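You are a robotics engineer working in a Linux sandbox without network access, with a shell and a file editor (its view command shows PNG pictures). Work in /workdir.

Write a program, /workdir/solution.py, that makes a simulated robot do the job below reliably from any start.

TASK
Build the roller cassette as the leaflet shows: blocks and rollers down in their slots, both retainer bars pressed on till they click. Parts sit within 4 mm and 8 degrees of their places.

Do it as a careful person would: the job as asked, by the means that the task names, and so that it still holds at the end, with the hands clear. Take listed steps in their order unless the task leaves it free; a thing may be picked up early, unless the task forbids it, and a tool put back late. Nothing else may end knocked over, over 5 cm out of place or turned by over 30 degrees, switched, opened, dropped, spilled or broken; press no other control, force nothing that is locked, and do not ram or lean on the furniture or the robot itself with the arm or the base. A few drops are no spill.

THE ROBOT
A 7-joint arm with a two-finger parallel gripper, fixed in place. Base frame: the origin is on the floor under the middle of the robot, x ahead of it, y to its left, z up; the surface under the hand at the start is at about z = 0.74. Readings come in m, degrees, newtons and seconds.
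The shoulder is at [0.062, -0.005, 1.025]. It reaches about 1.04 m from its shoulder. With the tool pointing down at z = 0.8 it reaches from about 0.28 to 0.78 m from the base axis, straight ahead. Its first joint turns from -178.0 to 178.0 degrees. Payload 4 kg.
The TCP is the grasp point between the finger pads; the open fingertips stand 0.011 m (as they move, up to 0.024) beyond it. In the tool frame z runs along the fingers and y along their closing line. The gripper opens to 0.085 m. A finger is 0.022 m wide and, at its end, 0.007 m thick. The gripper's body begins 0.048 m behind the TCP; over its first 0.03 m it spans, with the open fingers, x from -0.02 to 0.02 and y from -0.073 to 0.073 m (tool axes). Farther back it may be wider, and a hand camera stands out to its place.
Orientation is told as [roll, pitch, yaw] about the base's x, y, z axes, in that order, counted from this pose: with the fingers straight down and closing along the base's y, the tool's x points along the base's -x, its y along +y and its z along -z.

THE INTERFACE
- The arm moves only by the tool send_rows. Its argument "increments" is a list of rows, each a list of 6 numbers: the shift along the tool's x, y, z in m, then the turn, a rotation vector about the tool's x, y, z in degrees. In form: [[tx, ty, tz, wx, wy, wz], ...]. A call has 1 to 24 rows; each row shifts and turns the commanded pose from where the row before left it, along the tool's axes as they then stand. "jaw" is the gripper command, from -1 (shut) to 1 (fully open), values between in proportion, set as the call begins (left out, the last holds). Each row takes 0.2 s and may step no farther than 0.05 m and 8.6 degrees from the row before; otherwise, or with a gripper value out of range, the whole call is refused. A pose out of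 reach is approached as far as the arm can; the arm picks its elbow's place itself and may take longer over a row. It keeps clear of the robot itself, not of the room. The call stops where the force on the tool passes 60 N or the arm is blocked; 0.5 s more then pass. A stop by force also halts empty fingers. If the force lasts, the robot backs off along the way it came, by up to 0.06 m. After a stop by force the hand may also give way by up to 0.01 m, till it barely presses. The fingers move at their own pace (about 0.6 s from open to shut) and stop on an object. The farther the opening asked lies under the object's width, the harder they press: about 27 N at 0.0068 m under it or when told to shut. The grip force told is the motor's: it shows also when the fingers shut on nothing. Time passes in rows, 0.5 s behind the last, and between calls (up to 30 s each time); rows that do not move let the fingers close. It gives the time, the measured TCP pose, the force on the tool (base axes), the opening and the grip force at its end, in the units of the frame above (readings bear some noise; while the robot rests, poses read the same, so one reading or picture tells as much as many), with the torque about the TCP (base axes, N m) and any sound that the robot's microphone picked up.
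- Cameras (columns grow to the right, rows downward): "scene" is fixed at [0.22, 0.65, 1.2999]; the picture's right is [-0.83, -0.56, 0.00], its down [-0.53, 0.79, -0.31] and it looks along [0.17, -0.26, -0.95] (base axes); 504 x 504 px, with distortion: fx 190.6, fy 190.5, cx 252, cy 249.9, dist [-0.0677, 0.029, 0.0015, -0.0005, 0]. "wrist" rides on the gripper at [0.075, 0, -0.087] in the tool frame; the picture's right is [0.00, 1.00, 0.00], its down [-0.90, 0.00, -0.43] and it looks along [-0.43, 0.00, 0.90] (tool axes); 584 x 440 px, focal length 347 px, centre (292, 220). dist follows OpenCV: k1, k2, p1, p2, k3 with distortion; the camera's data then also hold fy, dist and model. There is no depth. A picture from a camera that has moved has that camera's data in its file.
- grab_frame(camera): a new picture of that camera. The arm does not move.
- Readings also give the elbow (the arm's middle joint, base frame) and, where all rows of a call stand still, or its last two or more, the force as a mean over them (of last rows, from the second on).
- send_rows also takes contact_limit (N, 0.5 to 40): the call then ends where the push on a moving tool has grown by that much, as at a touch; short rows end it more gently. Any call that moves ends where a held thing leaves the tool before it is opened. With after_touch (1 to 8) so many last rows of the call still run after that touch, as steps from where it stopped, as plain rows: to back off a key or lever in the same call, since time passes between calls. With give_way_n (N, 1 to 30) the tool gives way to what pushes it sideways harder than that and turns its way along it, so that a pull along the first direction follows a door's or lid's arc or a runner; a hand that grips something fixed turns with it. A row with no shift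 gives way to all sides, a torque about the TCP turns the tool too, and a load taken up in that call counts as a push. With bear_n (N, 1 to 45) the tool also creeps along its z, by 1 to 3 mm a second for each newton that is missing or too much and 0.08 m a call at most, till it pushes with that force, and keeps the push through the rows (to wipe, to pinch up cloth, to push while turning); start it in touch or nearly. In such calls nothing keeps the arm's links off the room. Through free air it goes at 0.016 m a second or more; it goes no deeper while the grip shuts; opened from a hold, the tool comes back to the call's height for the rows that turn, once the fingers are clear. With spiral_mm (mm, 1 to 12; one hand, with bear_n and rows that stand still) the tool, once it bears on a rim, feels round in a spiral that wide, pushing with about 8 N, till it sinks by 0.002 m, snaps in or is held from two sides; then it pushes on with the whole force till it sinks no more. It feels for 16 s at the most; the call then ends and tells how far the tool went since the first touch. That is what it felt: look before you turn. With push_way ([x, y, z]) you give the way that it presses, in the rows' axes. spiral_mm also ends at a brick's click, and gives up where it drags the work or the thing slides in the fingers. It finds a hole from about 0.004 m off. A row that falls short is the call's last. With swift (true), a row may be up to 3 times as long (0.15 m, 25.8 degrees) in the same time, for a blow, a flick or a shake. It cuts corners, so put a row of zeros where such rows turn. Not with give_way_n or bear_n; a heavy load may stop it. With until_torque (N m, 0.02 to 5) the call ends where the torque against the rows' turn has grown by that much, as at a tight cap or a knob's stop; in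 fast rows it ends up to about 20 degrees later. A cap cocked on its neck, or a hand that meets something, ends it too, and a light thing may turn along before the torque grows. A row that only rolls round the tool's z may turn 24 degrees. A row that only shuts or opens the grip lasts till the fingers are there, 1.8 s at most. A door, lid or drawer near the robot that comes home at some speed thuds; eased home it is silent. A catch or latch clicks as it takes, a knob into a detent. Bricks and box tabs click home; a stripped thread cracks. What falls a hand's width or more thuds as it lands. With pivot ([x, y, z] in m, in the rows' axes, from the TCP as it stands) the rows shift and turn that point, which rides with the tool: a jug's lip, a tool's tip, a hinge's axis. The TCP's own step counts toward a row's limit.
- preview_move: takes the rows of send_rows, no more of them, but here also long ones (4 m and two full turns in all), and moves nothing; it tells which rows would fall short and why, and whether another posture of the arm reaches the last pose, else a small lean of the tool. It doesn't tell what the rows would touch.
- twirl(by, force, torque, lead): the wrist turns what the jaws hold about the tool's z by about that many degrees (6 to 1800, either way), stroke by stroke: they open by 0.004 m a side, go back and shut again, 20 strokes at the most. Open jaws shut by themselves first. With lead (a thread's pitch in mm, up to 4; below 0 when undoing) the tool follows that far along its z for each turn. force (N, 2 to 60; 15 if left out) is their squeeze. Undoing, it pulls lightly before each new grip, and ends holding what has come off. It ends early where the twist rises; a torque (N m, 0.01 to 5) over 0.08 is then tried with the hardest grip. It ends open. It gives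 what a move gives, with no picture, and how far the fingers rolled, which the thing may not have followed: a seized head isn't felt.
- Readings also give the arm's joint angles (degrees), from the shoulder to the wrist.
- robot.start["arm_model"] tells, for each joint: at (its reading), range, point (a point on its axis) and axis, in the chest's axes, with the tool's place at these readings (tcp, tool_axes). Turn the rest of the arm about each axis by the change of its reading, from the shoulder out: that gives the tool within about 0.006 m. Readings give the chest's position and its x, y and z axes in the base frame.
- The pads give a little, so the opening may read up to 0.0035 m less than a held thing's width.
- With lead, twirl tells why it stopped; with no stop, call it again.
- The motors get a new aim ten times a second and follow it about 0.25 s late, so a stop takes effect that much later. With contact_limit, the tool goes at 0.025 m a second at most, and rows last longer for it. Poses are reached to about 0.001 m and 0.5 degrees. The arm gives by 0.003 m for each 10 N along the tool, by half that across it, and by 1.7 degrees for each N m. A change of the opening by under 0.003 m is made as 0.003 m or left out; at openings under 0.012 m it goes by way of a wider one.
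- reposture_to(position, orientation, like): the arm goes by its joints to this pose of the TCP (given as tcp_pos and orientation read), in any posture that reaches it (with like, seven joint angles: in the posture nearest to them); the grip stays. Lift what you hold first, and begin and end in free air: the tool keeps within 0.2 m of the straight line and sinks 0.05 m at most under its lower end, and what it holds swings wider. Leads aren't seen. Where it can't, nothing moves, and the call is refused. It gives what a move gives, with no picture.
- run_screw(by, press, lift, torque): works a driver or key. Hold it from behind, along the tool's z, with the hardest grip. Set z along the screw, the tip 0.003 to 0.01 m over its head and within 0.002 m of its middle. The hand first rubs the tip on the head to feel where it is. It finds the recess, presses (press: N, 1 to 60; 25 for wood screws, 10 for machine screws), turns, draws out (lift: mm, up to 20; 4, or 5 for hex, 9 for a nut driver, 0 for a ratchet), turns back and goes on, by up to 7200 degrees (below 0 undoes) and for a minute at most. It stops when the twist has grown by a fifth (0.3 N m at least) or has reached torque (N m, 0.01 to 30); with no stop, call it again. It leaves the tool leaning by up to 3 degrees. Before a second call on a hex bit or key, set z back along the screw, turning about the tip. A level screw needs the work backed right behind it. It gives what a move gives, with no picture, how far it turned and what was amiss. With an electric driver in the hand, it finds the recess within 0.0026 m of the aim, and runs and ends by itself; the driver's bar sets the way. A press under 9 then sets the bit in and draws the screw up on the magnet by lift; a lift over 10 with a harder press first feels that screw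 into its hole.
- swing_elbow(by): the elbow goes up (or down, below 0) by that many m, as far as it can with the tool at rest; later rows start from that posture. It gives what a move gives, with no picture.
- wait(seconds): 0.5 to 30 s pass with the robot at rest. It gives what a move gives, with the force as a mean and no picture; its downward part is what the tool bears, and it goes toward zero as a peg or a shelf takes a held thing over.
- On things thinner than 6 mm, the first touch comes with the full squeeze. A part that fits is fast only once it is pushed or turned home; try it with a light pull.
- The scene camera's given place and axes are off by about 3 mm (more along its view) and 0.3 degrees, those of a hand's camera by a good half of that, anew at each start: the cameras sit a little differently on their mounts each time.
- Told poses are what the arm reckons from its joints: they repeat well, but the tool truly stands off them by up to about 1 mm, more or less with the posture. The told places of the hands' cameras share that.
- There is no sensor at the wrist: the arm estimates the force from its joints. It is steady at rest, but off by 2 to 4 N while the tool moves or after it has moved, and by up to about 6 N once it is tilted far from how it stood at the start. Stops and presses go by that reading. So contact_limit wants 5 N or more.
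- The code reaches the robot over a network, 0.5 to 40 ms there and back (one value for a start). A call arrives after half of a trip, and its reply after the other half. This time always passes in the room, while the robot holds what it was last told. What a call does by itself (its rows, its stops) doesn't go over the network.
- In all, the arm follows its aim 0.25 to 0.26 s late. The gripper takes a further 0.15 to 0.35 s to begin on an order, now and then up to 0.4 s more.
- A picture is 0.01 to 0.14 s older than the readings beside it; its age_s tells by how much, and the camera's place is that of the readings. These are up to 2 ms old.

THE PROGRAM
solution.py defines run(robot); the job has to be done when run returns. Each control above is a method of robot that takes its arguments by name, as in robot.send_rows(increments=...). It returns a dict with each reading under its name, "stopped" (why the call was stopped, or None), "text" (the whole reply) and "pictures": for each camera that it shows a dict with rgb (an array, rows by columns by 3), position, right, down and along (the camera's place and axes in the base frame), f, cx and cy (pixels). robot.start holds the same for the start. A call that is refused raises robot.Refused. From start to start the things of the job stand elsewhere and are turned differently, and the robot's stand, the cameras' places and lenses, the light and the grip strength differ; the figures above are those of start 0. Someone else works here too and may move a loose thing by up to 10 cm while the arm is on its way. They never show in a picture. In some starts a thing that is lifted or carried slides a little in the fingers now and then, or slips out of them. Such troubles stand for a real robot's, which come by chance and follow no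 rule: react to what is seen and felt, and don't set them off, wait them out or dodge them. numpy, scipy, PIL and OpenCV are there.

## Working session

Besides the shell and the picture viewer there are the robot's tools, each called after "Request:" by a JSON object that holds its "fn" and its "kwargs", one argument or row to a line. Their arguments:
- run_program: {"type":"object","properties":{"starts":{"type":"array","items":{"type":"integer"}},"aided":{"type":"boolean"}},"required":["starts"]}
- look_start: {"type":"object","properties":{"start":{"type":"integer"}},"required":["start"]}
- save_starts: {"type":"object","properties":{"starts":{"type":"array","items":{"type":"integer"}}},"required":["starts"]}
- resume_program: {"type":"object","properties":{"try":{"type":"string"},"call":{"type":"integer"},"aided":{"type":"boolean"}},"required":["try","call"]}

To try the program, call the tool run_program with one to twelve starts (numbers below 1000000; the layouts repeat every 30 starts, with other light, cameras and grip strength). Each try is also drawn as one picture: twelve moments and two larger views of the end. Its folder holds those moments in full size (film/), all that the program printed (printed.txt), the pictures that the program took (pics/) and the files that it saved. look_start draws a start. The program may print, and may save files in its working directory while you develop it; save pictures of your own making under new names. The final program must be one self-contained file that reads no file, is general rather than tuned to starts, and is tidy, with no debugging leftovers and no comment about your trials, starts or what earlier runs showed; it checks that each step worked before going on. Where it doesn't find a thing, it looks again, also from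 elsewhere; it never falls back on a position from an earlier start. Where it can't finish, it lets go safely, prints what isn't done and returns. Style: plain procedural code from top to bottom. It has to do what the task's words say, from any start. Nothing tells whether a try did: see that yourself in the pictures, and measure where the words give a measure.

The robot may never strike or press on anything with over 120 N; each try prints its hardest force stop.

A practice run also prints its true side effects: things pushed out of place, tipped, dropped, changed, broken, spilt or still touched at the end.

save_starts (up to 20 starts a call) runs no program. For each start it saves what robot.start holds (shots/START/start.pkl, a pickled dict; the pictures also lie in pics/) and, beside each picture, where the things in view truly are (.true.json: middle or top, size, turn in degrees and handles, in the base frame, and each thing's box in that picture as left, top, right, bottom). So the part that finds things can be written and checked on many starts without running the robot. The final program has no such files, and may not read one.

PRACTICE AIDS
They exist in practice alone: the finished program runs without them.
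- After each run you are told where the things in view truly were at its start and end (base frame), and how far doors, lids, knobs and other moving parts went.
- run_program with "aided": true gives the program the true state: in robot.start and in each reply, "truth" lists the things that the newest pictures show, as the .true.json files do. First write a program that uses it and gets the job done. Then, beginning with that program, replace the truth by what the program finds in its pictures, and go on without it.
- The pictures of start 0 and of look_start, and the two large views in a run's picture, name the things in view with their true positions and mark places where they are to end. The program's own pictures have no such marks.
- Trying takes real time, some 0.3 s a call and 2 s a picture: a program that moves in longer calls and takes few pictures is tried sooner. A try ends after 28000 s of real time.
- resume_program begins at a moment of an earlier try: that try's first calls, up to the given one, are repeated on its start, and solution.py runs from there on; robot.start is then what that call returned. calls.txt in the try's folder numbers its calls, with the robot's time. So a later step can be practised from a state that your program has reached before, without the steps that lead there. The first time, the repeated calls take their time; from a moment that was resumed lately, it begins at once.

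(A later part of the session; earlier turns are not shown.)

Request:
{"fn": "run_program", "kwargs": {
  "starts": [1,2,3,4,7,9,10,11],
  "aided": true
}}

```text
start 1: the program ran to its end; ended at 1067 s after 632 calls; force stops 15, the hardest at 60 N; side effects: none; picture: runs/011_start1/film.png
truly, at the start (base frame, m): cassette frame middle [0.559, 0.057, 0.787], turned -168.0 degrees; low bearing block middle [0.396, 0.098, 0.747], turned -36.0 degrees; low bearing block middle [0.435, -0.263, 0.747], turned 156.0 degrees; low bearing block middle [0.619, -0.138, 0.747], turned 115.0 degrees; low bearing block middle [0.719, -0.241, 0.747], turned -113.0 degrees; tall bearing block middle [0.74, -0.192, 0.753], turned 135.0 degrees; tall bearing block middle [0.532, -0.353, 0.753], turned 80.0 degrees; tall bearing block middle [0.549, -0.057, 0.753], turned 2.0 degrees; tall bearing block middle [0.624, -0.231, 0.753], turned 121.0 degrees; metal roller middle [0.463, 0.337, 0.77], turned -75.0 degrees; rubber roller middle [0.511, 0.35, 0.77], turned -75.0 degrees; metal roller middle [0.559, 0.364, 0.77], turned -75.0 degrees; rubber roller middle [0.607, 0.377, 0.77], turned -75.0 degrees; adhesive roll middle [0.665, 0.393, 0.77], turned -75.0 degrees; retainer bar middle [0.514, -0.266, 0.749], turned 112.0 degrees; retainer bar middle [0.58, -0.37, 0.749], turned -1.0 degrees
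truly, at the end (base frame, m): cassette frame middle [0.559, 0.057, 0.787], turned -168.0 degrees; tall bearing block middle [0.638, 0.095, 0.782], turned -168.0 degrees; tall bearing block middle [0.472, 0.06, 0.782], turned -168.0 degrees; metal roller middle [0.564, 0.036, 0.764], turned -168.0 degrees; rubber roller middle [0.563, 0.036, 0.789], turned -168.0 degrees; metal roller middle [0.555, 0.078, 0.764], turned -168.0 degrees; rubber roller middle [0.555, 0.078, 0.789], turned -168.0 degrees; adhesive roll middle [0.559, 0.057, 0.815], turned -168.0 degrees; retainer bar middle [0.476, 0.04, 0.835], turned -168.0 degrees; retainer bar middle [0.643, 0.074, 0.836], turned 11.0 degrees
Not finished: no retainer bar was found.

start 2: the program ran to its end; ended at 767 s after 507 calls; force stops 0; side effects: none; picture: runs/011_start2/film.png
truly, at the start (base frame, m): cassette frame middle [0.333, 0.388, 0.787], turned 44.0 degrees; low bearing block middle [0.74, 0.125, 0.747], turned 49.0 degrees; low bearing block middle [0.429, 0.156, 0.747], turned 135.0 degrees; low bearing block middle [0.551, 0.396, 0.747], turned -152.0 degrees; low bearing block middle [0.402, 0.106, 0.747], turned 72.0 degrees; tall bearing block middle [0.33, 0.539, 0.753], turned -62.0 degrees; tall bearing block middle [0.33, 0.135, 0.753], turned 144.0 degrees; tall bearing block middle [0.562, 0.178, 0.753], turned -56.0 degrees; tall bearing block middle [0.654, 0.127, 0.753], turned 107.0 degrees; metal roller middle [0.076, 0.52, 0.77], turned -51.0 degrees; rubber roller middle [0.115, 0.551, 0.77], turned -51.0 degrees; metal roller middle [0.154, 0.582, 0.77], turned -51.0 degrees; rubber roller middle [0.193, 0.613, 0.77], turned -51.0 degrees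; adhesive roll middle [0.24, 0.651, 0.77], turned -51.0 degrees; retainer bar middle [0.527, 0.263, 0.749], turned -74.0 degrees; retainer bar middle [0.479, 0.019, 0.749], turned 160.0 degrees
truly, at the end (base frame, m): cassette frame middle [0.333, 0.388, 0.787], turned 44.0 degrees; low bearing block middle [0.379, 0.463, 0.761], turned 44.0 degrees; low bearing block middle [0.257, 0.344, 0.761], turned -136.0 degrees; low bearing block middle [0.287, 0.314, 0.761], turned -136.0 degrees; tall bearing block middle [0.286, 0.313, 0.782], turned -136.0 degrees; tall bearing block middle [0.257, 0.345, 0.782], turned -136.0 degrees; tall bearing block middle [0.409, 0.432, 0.782], turned 44.0 degrees; tall bearing block middle [0.379, 0.463, 0.782], turned -136.0 degrees; metal roller middle [0.319, 0.403, 0.764], turned -136.0 degrees; rubber roller middle [0.318, 0.404, 0.789], turned -136.0 degrees; metal roller middle [0.348, 0.373, 0.764], turned -136.0 degrees; rubber roller middle [0.348, 0.373, 0.789], turned -136.0 degrees; adhesive roll middle [0.333, 0.388, 0.815], turned -136.0 degrees; retainer bar middle [0.272, 0.329, 0.835], turned 44.0 degrees; retainer bar middle [0.394, 0.447, 0.835], turned -136.0 degrees; leaflet middle [0.48, 0.671, 0.873], turned -49.0 degrees
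The cassette is built.

start 3: the program ran to its end; ended at 1038 s after 712 calls; force stops 0; side effects: none; picture: runs/011_start3/film.png
truly, at the start (base frame, m): cassette frame middle [0.456, 0.406, 0.787], turned -86.0 degrees; low bearing block middle [0.541, 0.226, 0.747], turned 133.0 degrees; low bearing block middle [0.596, 0.103, 0.747], turned 123.0 degrees; low bearing block middle [0.472, 0.106, 0.747], turned -118.0 degrees; low bearing block middle [0.495, 0.148, 0.747], turned 143.0 degrees; tall bearing block middle [0.322, 0.514, 0.753], turned 64.0 degrees; tall bearing block middle [0.398, 0.141, 0.753], turned -95.0 degrees; tall bearing block middle [0.305, 0.322, 0.753], turned 52.0 degrees; tall bearing block middle [0.493, 0.23, 0.753], turned -56.0 degrees; metal roller middle [0.034, 0.523, 0.77], turned -49.0 degrees; rubber roller middle [0.072, 0.555, 0.77], turned -49.0 degrees; metal roller middle [0.11, 0.588, 0.77], turned -49.0 degrees; rubber roller middle [0.148, 0.62, 0.77], turned -49.0 degrees; adhesive roll middle [0.194, 0.659, 0.77], turned -49.0 degrees; retainer bar middle [0.7, 0.346, 0.749], turned 148.0 degrees; retainer bar middle [0.341, 0.228, 0.749], turned 38.0 degrees
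truly, at the end (base frame, m): cassette frame middle [0.456, 0.407, 0.787], turned -86.0 degrees; low bearing block middle [0.484, 0.323, 0.761], turned 94.0 degrees; low bearing block middle [0.429, 0.49, 0.761], turned 94.0 degrees; low bearing block middle [0.471, 0.493, 0.761], turned -86.0 degrees; low bearing block middle [0.442, 0.32, 0.761], turned 95.0 degrees; tall bearing block middle [0.484, 0.323, 0.782], turned 95.0 degrees; tall bearing block middle [0.428, 0.489, 0.782], turned -86.0 degrees; tall bearing block middle [0.442, 0.32, 0.782], turned 94.0 degrees; tall bearing block middle [0.471, 0.493, 0.782], turned -86.0 degrees; metal roller middle [0.436, 0.406, 0.764], turned -86.0 degrees; rubber roller middle [0.435, 0.404, 0.789], turned -86.0 degrees; metal roller middle [0.478, 0.409, 0.764], turned -85.0 degrees; rubber roller middle [0.478, 0.409, 0.789], turned -85.0 degrees; adhesive roll middle [0.456, 0.406, 0.815], turned -85.0 degrees; retainer bar middle [0.45, 0.491, 0.835], turned 94.0 degrees; retainer bar middle [0.463, 0.322, 0.835], turned 94.0 degrees
The cassette is built.

start 4: the program ran to its end; ended at 781 s after 490 calls; force stops 0; side effects: none; picture: runs/011_start4/film.png
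truly, at the start (base frame, m): cassette frame middle [0.335, 0.455, 0.787], turned 101.0 degrees; low bearing block middle [0.532, 0.381, 0.747], turned 79.0 degrees; low bearing block middle [0.575, 0.188, 0.747], turned -77.0 degrees; low bearing block middle [0.478, 0.189, 0.747], turned -95.0 degrees; low bearing block middle [0.458, 0.132, 0.747], turned 126.0 degrees; tall bearing block middle [0.169, 0.402, 0.753], turned 77.0 degrees; tall bearing block middle [0.673, 0.431, 0.753], turned 85.0 degrees; tall bearing block middle [0.418, 0.583, 0.753], turned 167.0 degrees; tall bearing block middle [0.625, 0.374, 0.753], turned -120.0 degrees; metal roller middle [0.08, 0.601, 0.77], turned -38.0 degrees; rubber roller middle [0.111, 0.641, 0.77], turned -38.0 degrees; metal roller middle [0.142, 0.68, 0.77], turned -38.0 degrees; rubber roller middle [0.173, 0.719, 0.77], turned -38.0 degrees; adhesive roll middle [0.21, 0.766, 0.77], turned -38.0 degrees; retainer bar middle [0.6, 0.093, 0.749], turned 143.0 degrees; retainer bar middle [0.557, 0.272, 0.749], turned -74.0 degrees
truly, at the end (base frame, m): cassette frame middle [0.335, 0.455, 0.787], turned 101.0 degrees; tall bearing block middle [0.331, 0.367, 0.782], turned 101.0 degrees; tall bearing block middle [0.298, 0.535, 0.782], turned 101.0 degrees; tall bearing block middle [0.373, 0.376, 0.782], turned 102.0 degrees; tall bearing block middle [0.339, 0.543, 0.782], turned -79.0 degrees; rubber roller middle [0.356, 0.461, 0.789], turned -78.0 degrees; metal roller middle [0.315, 0.452, 0.764], turned -79.0 degrees; rubber roller middle [0.315, 0.451, 0.789], turned -79.0 degrees; adhesive roll middle [0.21, 0.766, 0.77], turned -38.0 degrees; retainer bar middle [0.6, 0.093, 0.749],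 turned 143.0 degrees; retainer bar middle [0.557, 0.272, 0.749], turned -74.0 degrees; roller cradle middle [0.148, 0.687, 0.756], turned -38.0 degrees
Not finished: no adhesive roll was found.

start 7: the program ran to its end; ended at 754 s after 425 calls; force stops 0; side effects: none; picture: runs/011_start7/film.png
truly, at the start (base frame, m): cassette frame middle [0.383, 0.399, 0.787], turned 148.0 degrees; low bearing block middle [0.616, 0.322, 0.747], turned -76.0 degrees; low bearing block middle [0.683, 0.396, 0.747], turned -97.0 degrees; low bearing block middle [0.651, -0.022, 0.747], turned -33.0 degrees; low bearing block middle [0.74, 0.221, 0.747], turned 40.0 degrees; tall bearing block middle [0.371, 0.603, 0.753], turned 149.0 degrees; tall bearing block middle [0.26, 0.305, 0.753], turned -145.0 degrees; tall bearing block middle [0.554, 0.132, 0.753], turned -20.0 degrees; tall bearing block middle [0.563, 0.341, 0.753], turned -83.0 degrees; metal roller middle [0.091, 0.531, 0.77], turned -34.0 degrees; rubber roller middle [0.119, 0.572, 0.77], turned -34.0 degrees; metal roller middle [0.147, 0.613, 0.77], turned -34.0 degrees; rubber roller middle [0.176, 0.654, 0.77], turned -34.0 degrees; adhesive roll middle [0.209, 0.704, 0.77], turned -34.0 degrees; retainer bar middle [0.495, 0.471, 0.749], turned -120.0 degrees; retainer bar middle [0.638, 0.191, 0.749], turned -38.0 degrees
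truly, at the end (base frame, m): cassette frame middle [0.383, 0.399, 0.787], turned 148.0 degrees; tall bearing block middle [0.323, 0.462, 0.782], turned 148.0 degrees; tall bearing block middle [0.466, 0.372, 0.782], turned 148.0 degrees; tall bearing block middle [0.3, 0.426, 0.782], turned -32.0 degrees; tall bearing block middle [0.444, 0.336, 0.782], turned -32.0 degrees; metal roller middle [0.372, 0.381, 0.764], turned -32.0 degrees; rubber roller middle [0.395, 0.417, 0.789], turned -32.0 degrees; metal roller middle [0.395, 0.417, 0.764], turned -32.0 degrees; rubber roller middle [0.208, 0.547, 0.785], turned -34.0 degrees; adhesive roll middle [0.21, 0.704, 0.77], turned -34.0 degrees; retainer bar middle [0.495, 0.471, 0.749], turned -120.0 degrees; retainer bar middle [0.638, 0.191, 0.749], turned -38.0 degrees; roller cradle middle [0.153, 0.621, 0.756], turned -34.0 degrees
Not finished: no rubber roller was found.

start 9: the program ran to its end; ended at 1156 s after 749 calls; force stops 0; side effects: none; picture: runs/011_start9/film.png
truly, at the start (base frame, m): cassette frame middle [0.405, 0.409, 0.787], turned 164.0 degrees; low bearing block middle [0.531, 0.129, 0.747], turned -40.0 degrees; low bearing block middle [0.791, 0.142, 0.747], turned -20.0 degrees; low bearing block middle [0.583, 0.442, 0.747], turned 174.0 degrees; low bearing block middle [0.653, 0.401, 0.747], turned 54.0 degrees; tall bearing block middle [0.521, 0.548, 0.753], turned -128.0 degrees; tall bearing block middle [0.422, 0.176, 0.753], turned -112.0 degrees; tall bearing block middle [0.655, 0.166, 0.753], turned 86.0 degrees; tall bearing block middle [0.676, 0.358, 0.753], turned 4.0 degrees; metal roller middle [0.127, 0.573, 0.77], turned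 -48.0 degrees; rubber roller middle [0.164, 0.606, 0.77], turned -48.0 degrees; metal roller middle [0.201, 0.64, 0.77], turned -48.0 degrees; rubber roller middle [0.238, 0.674, 0.77], turned -48.0 degrees; adhesive roll middle [0.282, 0.714, 0.77], turned -48.0 degrees; retainer bar middle [0.578, 0.266, 0.749], turned -45.0 degrees; retainer bar middle [0.595, 0.125, 0.749], turned 44.0 degrees
truly, at the end (base frame, m): cassette frame middle [0.405, 0.409, 0.787], turned 164.0 degrees; low bearing block middle [0.493, 0.406, 0.761], turned 164.0 degrees; tall bearing block middle [0.493, 0.406, 0.782], turned 164.0 degrees; tall bearing block middle [0.481, 0.365, 0.782], turned -16.0 degrees; metal roller middle [0.4, 0.389, 0.764], turned 164.0 degrees; rubber roller middle [0.412, 0.43, 0.789], turned 164.0 degrees; metal roller middle [0.411, 0.429, 0.764], turned 164.0 degrees; rubber roller middle [0.399, 0.388, 0.789], turned 164.0 degrees; adhesive roll middle [0.405, 0.409, 0.815], turned 164.0 degrees; retainer bar middle [0.487, 0.385, 0.835], turned -16.0 degrees; retainer bar middle [0.323, 0.432, 0.835], turned 164.0 degrees; roller cradle middle [0.208, 0.647, 0.756], turned -48.0 degrees; leaflet middle [0.647, 0.647, 0.873], turned -39.0 degrees
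The cassette is built.

start 10: the program ran to its end; ended at 761 s after 517 calls; force stops 0; side effects: none; picture: runs/011_start10/film.png
truly, at the start (base frame, m): cassette frame middle [0.271, 0.432, 0.787], turned -59.0 degrees; low bearing block middle [0.095, 0.444, 0.747], turned 132.0 degrees; low bearing block middle [0.534, 0.488, 0.747], turned 159.0 degrees; low bearing block middle [0.428, 0.22, 0.747], turned 75.0 degrees; low bearing block middle [0.441, 0.295, 0.747], turned 127.0 degrees; tall bearing block middle [0.637, 0.346, 0.753], turned 88.0 degrees; tall bearing block middle [0.56, 0.181, 0.753], turned -177.0 degrees; tall bearing block middle [0.438, 0.493, 0.753], turned 98.0 degrees; tall bearing block middle [0.631, 0.408, 0.753], turned -164.0 degrees; metal roller middle [0.002, 0.642, 0.77], turned -54.0 degrees; rubber roller middle [0.042, 0.672, 0.77], turned -54.0 degrees; metal roller middle [0.082, 0.702, 0.77], turned -54.0 degrees; rubber roller middle [0.123, 0.731, 0.77], turned -54.0 degrees; adhesive roll middle [0.171, 0.767, 0.77], turned -54.0 degrees; retainer bar middle [0.321, 0.62, 0.749], turned 125.0 degrees; retainer bar middle [0.518, 0.334, 0.749], turned -34.0 degrees
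truly, at the end (base frame, m): cassette frame middle [0.271, 0.432, 0.787], turned -59.0 degrees; low bearing block middle [0.297, 0.348, 0.761], turned 121.0 degrees; tall bearing block middle [0.246, 0.516, 0.782], turned 121.0 degrees; tall bearing block middle [0.209, 0.494, 0.782], turned 121.0 degrees; tall bearing block middle [0.334, 0.37, 0.782], turned 121.0 degrees; tall bearing block middle [0.297, 0.348, 0.782], turned 121.0 degrees; metal roller middle [0.253, 0.421, 0.764], turned -59.0 degrees; rubber roller middle [0.29, 0.443, 0.789], turned -59.0 degrees; metal roller middle [0.29, 0.443, 0.764], turned -59.0 degrees; rubber roller middle [0.253, 0.42, 0.789], turned -59.0 degrees; adhesive roll middle [0.271, 0.432, 0.815], turned -59.0 degrees; retainer bar middle [0.315, 0.359, 0.835], turned 121.0 degrees; retainer bar middle [0.228, 0.505, 0.835], turned -59.0 degrees; leaflet middle [0.425, 0.787, 0.873], turned -49.0 degrees; roller cradle middle [0.09, 0.707, 0.756], turned -54.0 degrees
The cassette is built.

start 11: the program ran to its end; ended at 782 s after 506 calls; force stops 0; side effects: none; picture: runs/011_start11/film.png
truly, at the start (base frame, m): cassette frame middle [0.3, 0.29, 0.787], turned -77.0 degrees; low bearing block middle [0.406, 0.384, 0.747], turned -36.0 degrees; low bearing block middle [0.545, 0.292, 0.747], turned 67.0 degrees; low bearing block middle [0.582, 0.149, 0.747], turned -137.0 degrees; low bearing block middle [0.622, -0.044, 0.747], turned 111.0 degrees; tall bearing block middle [0.688, 0.148, 0.753], turned -89.0 degrees; tall bearing block middle [0.448, 0.08, 0.753], turned -173.0 degrees; tall bearing block middle [0.566, 0.055, 0.753], turned 154.0 degrees; tall bearing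 block middle [0.634, 0.257, 0.753], turned 167.0 degrees; metal roller middle [0.085, 0.491, 0.77], turned -43.0 degrees; rubber roller middle [0.119, 0.527, 0.77], turned -43.0 degrees; metal roller middle [0.153, 0.564, 0.77], turned -43.0 degrees; rubber roller middle [0.187, 0.601, 0.77], turned -43.0 degrees; adhesive roll middle [0.228, 0.645, 0.77], turned -43.0 degrees; retainer bar middle [0.533, 0.385, 0.749], turned 159.0 degrees; retainer bar middle [0.719, 0.222, 0.749], turned 6.0 degrees
truly, at the end (base frame, m): cassette frame middle [0.3, 0.29, 0.787], turned -77.0 degrees; low bearing block middle [0.302, 0.378, 0.761], turned -78.0 degrees; low bearing block middle [0.261, 0.369, 0.761], turned 103.0 degrees; tall bearing block middle [0.26, 0.369, 0.782], turned -77.0 degrees; tall bearing block middle [0.339, 0.212, 0.782], turned -77.0 degrees; tall bearing block middle [0.302, 0.378, 0.782], turned 103.0 degrees; tall bearing block middle [0.298, 0.203, 0.782], turned 103.0 degrees; metal roller middle [0.32, 0.295, 0.764], turned -77.0 degrees; rubber roller middle [0.321, 0.295, 0.789], turned -77.0 degrees; metal roller middle [0.279, 0.286, 0.764], turned -78.0 degrees; rubber roller middle [0.279, 0.286, 0.789], turned -77.0 degrees; adhesive roll middle [0.3, 0.29, 0.815], turned -77.0 degrees; retainer bar middle [0.319, 0.207, 0.835], turned 103.0 degrees; retainer bar middle [0.281, 0.373, 0.835], turned 103.0 degrees; leaflet middle [0.62, 0.575, 0.873], turned -47.0 degrees; roller cradle middle [0.159, 0.571, 0.756], turned -43.0 degrees
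The cassette is built.
```

```bash
cd /workdir; ls; ls runs; wc -l src/*.py dbg.py; cat runs/011_start1/log.txt | head -150
```

```text
build.sh
dbg.py
dev.py
f1.py
f2.py
f3.py
f4.py
f5.py
geo.py
lib0.py
m.py
m2.py
m3.py
pics
runs
shots
solution.py
src
start0
t0.py
t1.py
t2.py
t3.py
t4.py
t5.py
t6.py
t7.py
t8.py
t9.py
t_cal.py
t_scene.py
tmp
tools_m.py
002_start1
004_start6
005_start27
006_start27
007_start27
008_start0
008_start1
008_start12
008_start18
008_start22
008_start5
008_start6
008_start8
009_start8
010_start0
010_start1
010_start2
010_start3
010_start4
010_start5
010_start6
010_start7
011_start1
011_start10
011_start11
011_start2
011_start3
011_start4
011_start7
011_start9
  212 src/a_geometry.py
  223 src/b_vision.py
  118 src/b_vision2.py
  164 src/c_motion.py
  155 src/d_know.py
  162 src/e_plan.py
  212 src/f_handle.py
   93 dbg.py
 1339 total
  look v001 survey t=8
  look v002 survey t=12
  look v003 survey t=16
  look v004 survey t=20
    NEW low block (0.3945 0.0969 0.7385 y144.1) up1.0 q0.45
    NEW tall block (0.5473 -0.0576 0.7385 y-178.5) up1.0 q0.50
    NEW low block (0.6171 -0.1378 0.7385 y115.4) up1.0 q0.50
    NEW tall block (0.6223 -0.2308 0.7385 y120.8) up1.0 q0.50
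    NEW tall block (0.7380 -0.1922 0.7385 y134.9) up1.0 q0.52
    NEW retainer bar (0.5125 -0.2644 0.7385 y112.0) up1.0 q0.58
    NEW low block (0.4341 -0.2612 0.7385 y155.1) up1.0 q0.55
    NEW low block (0.7176 -0.2399 0.7385 y66.5) up1.0 q0.63
    NEW tall block (0.5311 -0.3520 0.7385 y79.6) up1.0 q0.57
    NEW retainer bar (0.5792 -0.3683 0.7385 y-0.5) up1.0 q0.77
   frame (0.5576 0.0574 0.7383 y11.8) inf
   cradle (0.5641 0.3667 0.7399 y-74.5) inf
   leaflet (0.7698 0.1989 0.7382 y-96.2) inf
   rubber roller (0.5091 0.3511 0.7697 y-75.4) 0.39
   rubber roller (0.6049 0.3776 0.7697 y-75.2) 0.40
   metal roller (0.4613 0.3370 0.7698 y-74.2) 0.44
   metal roller (0.5573 0.3641 0.7698 y-74.0) 0.39
   adhesive roll (0.6633 0.3934 0.7696 y-73.3) 0.42
   low block (0.3936 0.0987 0.7385 y143.0) 0.47
   tall block (0.5468 -0.0567 0.7385 y-178.0) 0.44
   low block (0.6180 -0.1367 0.7386 y114.9) 0.41
   tall block (0.6229 -0.2292 0.7385 y120.8) 0.42
   tall block (0.7387 -0.1910 0.7385 y134.6) 0.43
   retainer bar (0.5126 -0.2631 0.7385 y112.0) 0.44
   low block (0.4341 -0.2612 0.7385 y155.1) 0.47
   low block (0.7176 -0.2399 0.7385 y66.5) 0.44
   tall block (0.5311 -0.3520 0.7385 y79.6) 0.47
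   retainer bar (0.5792 -0.3683 0.7385 y-0.5) 0.47
 take low block (0.3936 0.0987 0.7385 y143.0) up1.0 r0.348 ax0 p0 r0 tw36
  look v005 take t=59
    lower ok=1 t=66.2 miss[-0.2 -0.5 0.1 -0.4 -0.0 0.0] F[0.4 0.1 0.4] gap30.5  
    set_jaw ok=1 t=67.3 miss[-0.5 1.0 0.0 -0.2 -0.0 0.0] F[0.4 0.6 0.2] gap18.7  
 insert low block (-0.0850 -0.0210 0.0135 y180.0) r0.419
  look v006 sight t=74
    hold low q0.72 d[0.1 -0.2 -0.1] rot[-0.0 -0.1 0.1] ERR[0.7 -1.2 1.9]
    frame ok=1 q0.56 d[0.8 -0.6 0.3 -0.0 -0.0 0.1]
  look v007 sight t=79
    hold low q0.70 d[0.0 -0.0 -0.1] rot[-0.0 -0.2 0.0] ERR[0.4 -0.7 1.2]
    frame ok=1 q0.61 d[0.0 -0.2 -0.1 0.0 0.0 -0.1]
    lower ok=0 t=87.6 miss[0.5 0.2 -3.9 0.1 0.1 -0.1] F[0.5 0.1 1.0] gap18.7 stopped in row 17: touch 
    release at [-84.9 -20.9 14.4 -0.1 -0.1 179.7]
    set_jaw ok=1 t=89.6 miss[0.0 0.0 0.0 0.0 -0.1 -0.0] F[0.7 -0.1 0.3] gap25.3  
 -> inserted
  look v008 sits t=93
    frame ok=1 q0.53 d[-0.1 0.2 0.3 0.0 0.0 -0.1]
    sits=1 low block q0.48 d[0.2 0.0 1.1 -0.0 0.0 0.0]
 take low block (0.6180 -0.1367 0.7386 y114.9) up1.0 r0.574 ax0 p0 r0 tw39
  look v009 take t=101
    lower ok=1 t=110.2 miss[0.1 0.3 -0.2 -0.3 -0.0 0.2] F[0.4 0.2 0.4] gap31.2  
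    set_jaw ok=1 t=111.3 miss[-0.4 -0.3 0.3 -0.2 0.0 0.0] F[0.1 0.2 0.3] gap18.7  
 insert low block (-0.0850 0.0210 0.0135 y180.0) r0.415
  look v010 sight t=119
    hold low q0.68 d[-0.0 -0.1 0.1] rot[0.1 0.4 0.1] ERR[0.3 -0.4 1.8]
    frame ok=1 q0.56 d[0.2 -0.3 -0.1 0.0 0.0 0.1]
  look v011 sight t=124
    hold low q0.68 d[-0.0 -0.0 0.0] rot[0.1 -0.1 0.0] ERR[0.0 -1.4 1.3]
    frame ok=1 q0.62 d[-0.3 0.3 0.1 0.0 0.0 0.0]
    lower ok=0 t=133.4 miss[-0.6 0.5 -3.6 -0.0 -0.0 -0.0] F[0.1 0.2 0.5] gap18.7 stopped in row 17: touch 
    release at [-84.4 20.4 14.1 0.2 0.0 -179.9]
    set_jaw ok=1 t=135.4 miss[0.0 0.0 0.0 -0.0 0.0 0.0] F[0.1 0.3 -0.3] gap25.3  
 -> inserted
  look v012 sits t=138
    frame ok=1 q0.55 d[0.6 -0.3 -0.2 0.0 0.0 0.0]
    sits=1 low block q0.43 d[0.1 0.2 1.2 -0.0 0.0 0.1]
 take low block (0.7185 -0.2405 0.7385 y68.1) up1.0 r0.701 ax0 p0 r0 tw-2
  look v013 take t=149
    lower ok=1 t=157.1 miss[-0.2 0.6 -0.3 -0.1 0.2 0.1] F[1.3 -0.8 1.0] gap31.2  
    set_jaw ok=1 t=158.4 miss[-0.0 -0.0 0.1 -0.1 0.1 -0.1] F[1.3 -0.6 0.9] gap18.7  
 insert low block (0.0850 -0.0210 0.0135 y0.0) r0.589
  look v014 sight t=168
    hold low q0.62 d[-0.2 -0.0 0.3] rot[-0.0 1.4 -0.2] ERR[-0.3 0.7 1.6]
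    frame ok=1 q0.56 d[-0.6 0.5 0.8 0.0 0.0 -0.0]
  look v015 sight t=173
    hold low q0.63 d[-0.0 -0.0 0.1] rot[-0.0 0.9 -0.0] ERR[-0.9 0.9 2.0]
    frame ok=1 q0.58 d[0.4 0.4 -1.3 0.0 0.0 0.1]
    lower ok=1 t=181.2 miss[0.9 -0.7 -4.0 0.0 0.1 0.0] F[-1.7 0.7 5.1] gap18.7  
    release at [84.9 -21.5 14.4 -0.3 0.3 0.3]
    set_jaw ok=1 t=183.2 miss[0.0 -0.0 0.1 0.0 -0.0 -0.0] F[-0.5 1.0 -0.4] gap25.3  
 -> inserted
  look v016 sits t=186
    frame ok=1 q0.54 d[-0.4 -0.3 0.6 0.0 0.0 -0.0]
    sits=1 low block q0.29 d[0.0 -0.3 0.7 0.0 -0.0 0.0]
 take low block (0.4341 -0.2612 0.7385 y155.1) up1.0 r0.456 ax0 p0 r0 tw-80
  look v017 take t=196
    lower ok=1 t=205.6 miss[-0.5 -0.3 -0.1 0.1 -0.1 -0.1] F[0.5 0.0 0.4] gap31.2  
    set_jaw ok=1 t=206.7 miss[0.7 0.3 -0.3 0.1 -0.1 -0.1] F[-0.2 -0.3 0.4] gap18.7  
 insert low block (0.0850 0.0210 0.0135 y180.0) r0.585
  look v018 sight t=216
    hold low q0.56 d[-0.3 -0.1 -0.2] rot[0.0 0.5 0.1] ERR[0.0 0.5 1.4]
    frame ok=1 q0.52 d[0.0 0.1 -0.7 0.0 0.0 -0.1]
  look v019 sight t=221
    hold low q0.55 d[0.0 0.0 0.1] rot[0.1 0.5 0.1] ERR[-0.4 0.5 1.6]
    frame ok=1 q0.54 d[0.2 0.1 -0.4 0.0 0.0 -0.0]
    lower ok=1 t=230.0 miss[0.2 -0.3 -4.4 0.1 0.1 -0.0] F[-2.5 -1.4 6.9] gap18.7  
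    release at [85.6 20.8 14.9 -0.2 0.2 179.8]
    set_jaw ok=1 t=232.4 miss[0.1 0.0 -0.0 -0.2 -0.3 0.1] F[-1.1 -0.6 0.6] gap25.3  
 -> inserted
  look v020 sits t=235
    frame ok=1 q0.54 d[0.0 0.2 -0.2 0.0 0.0 0.0]
    sits=1 low block q0.38 d[0.0 -0.2 1.0 0.0 -0.0 0.0]
 take metal roller (0.4613 0.3370 0.7698 y-74.2) up1.0 r0.524 ax1 p0 r0 tw66
  look v021 take t=246
    lower ok=1 t=252.0 miss[-0.3 0.4 -0.6 -0.0 -0.1 -0.1] F[-0.5 0.0 0.9] gap35.2  
    set_jaw ok=1 t=253.1 miss[0.1 -0.2 0.1 -0.0 -0.1 -0.1] F[-1.1 -0.2 0.9] gap24.0  
 insert metal roller (0.0000 -0.0210 0.0235 y180.0) r0.504
  look v022 sight t=261
    hold met q0.56 d[-0.3 -0.0 0.0] rot[-0.0 0.1 0.1] ERR[-0.2 -0.5 1.1]
    frame ok=1 q0.59 d[0.2 0.0 0.5 0.0 0.0 -0.1]
  look v023 sight t=264
    hold met q0.58 d[0.1 0.0 -0.1] rot[-0.0 0.1 -0.1] ERR[0.2 -0.2 0.9]
    frame ok=1 q0.58 d[-0.1 -0.3 0.8 0.0 0.0 0.0]
    lower ok=1 t=271.7 miss[-0.8 0.1 0.7 0.1 -0.1 -0.0] F[-1.0 -1.2 -1.4] gap23.5  
    lower ok=1 t=276.4 miss[0.5 0.3 -3.6 -0.1 0.1 -0.0] F[-2.8 -2.0 4.9] gap23.5  
    release at [0.6 -21.0 24.1 0.0 -0.0 -180.0]
    set_jaw ok=1 t=278.5 miss[0.1 -0.4 0.1 0.2 0.5 -0.0] F[-1.0 -1.5 -0.3] gap30.0  
 -> inserted
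  look v024 sits t=282
    frame ok=1 q0.58 d[0.0 -0.5 0.5 0.0 0.0 0.1]
    sits=1 metal roller q0.61 d[0.2 0.3 0.2 0.0 0.1 -0.1]
 take metal roller (0.5567 0.3635 0.7701 y-74.7) up1.0 r0.615 ax1 p0 r0 tw69
  look v025 take t=292
    lower ok=1 t=297.6 miss[0.4 0.4 0.3 -0.0 -0.1 -0.1] F[-0.4 -0.5 0.5] gap36.0  
    set_jaw ok=1 t=298.9 miss[-0.1 -0.1 0.2 -0.0 -0.1 -0.1] F[-0.9 -0.8 0.5] gap23.5  
 insert metal roller (0.0000 0.0210 0.0235 y180.0) r0.500
  look v026 sight t=308
    hold met q0.61 d[-0.1 -0.0 0.4] rot[-0.0 0.3 0.1] ERR[-0.5 -0.7 0.5]
    frame ok=1 q0.52 d[-0.1 -0.0 -0.2 0.0 0.0 0.0]
  look v027 sight t=313
    hold met q0.54 d[0.0 -0.0 0.0] rot[-0.0 -0.0 -0.1] ERR[-0.4 -0.6 0.7]
    frame ok=1 q0.51 d[0.1 -0.1 0.2 0.0 0.0 -0.0]
    lower ok=1 t=321.0 miss[-0.6 -1.1 0.1 -0.1 -0.1 0.1] F[-0.6 0.1 -2.9] gap23.5  
    lower ok=0 t=326.3 miss[0.9 -0.1 -3.1 0.0 0.2 0.0] F[-1.8 -0.5 0.5] gap23.5 stopped in row 4: touch 
    release at [0.2 21.3 23.6 0.2 -0.2 -179.6]
    set_jaw ok=1 t=328.4 miss[0.1 0.0 -0.0 0.0 -0.0 0.1] F[-1.4 -0.5 0.4] gap30.0  
 -> inserted
  look v028 sits t=331
    frame ok=1 q0.55 d[-0.2 0.0 -0.1 0.0 0.0 0.1]
    sits=1 metal roller q0.60 d[0.0 -0.2 0.2 0.0 0.1 -0.1]
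 take tall block (0.5480 -0.0566 0.7387 y-178.8) up1.0 r0.491 ax0 p0 r0 tw98
  look v029 take t=339
    lower ok=1 t=343.8 miss[0.1 0.5 0.4 -0.1 0.2 -0.4] F[-0.8 -0.6 1.3] gap30.0  
    set_jaw ok=1 t=344.9 miss[0.0 -0.1 -0.0 -0.1 0.1 -0.2] F[-0.8 -0.6 1.3] gap18.7  
 insert tall block (-0.0850 -0.0210 0.0280 y180.0) r0.420
  look v030 sight t=352
    hold tal q0.69 d[-0.2 -0.1 0.2] rot[0.0 0.4 0.0] ERR[-0.0 -0.2 1.1]
    frame ok=1 q0.46 d[0.3 0.3 -0.4 0.0 0.0 -0.1]
```

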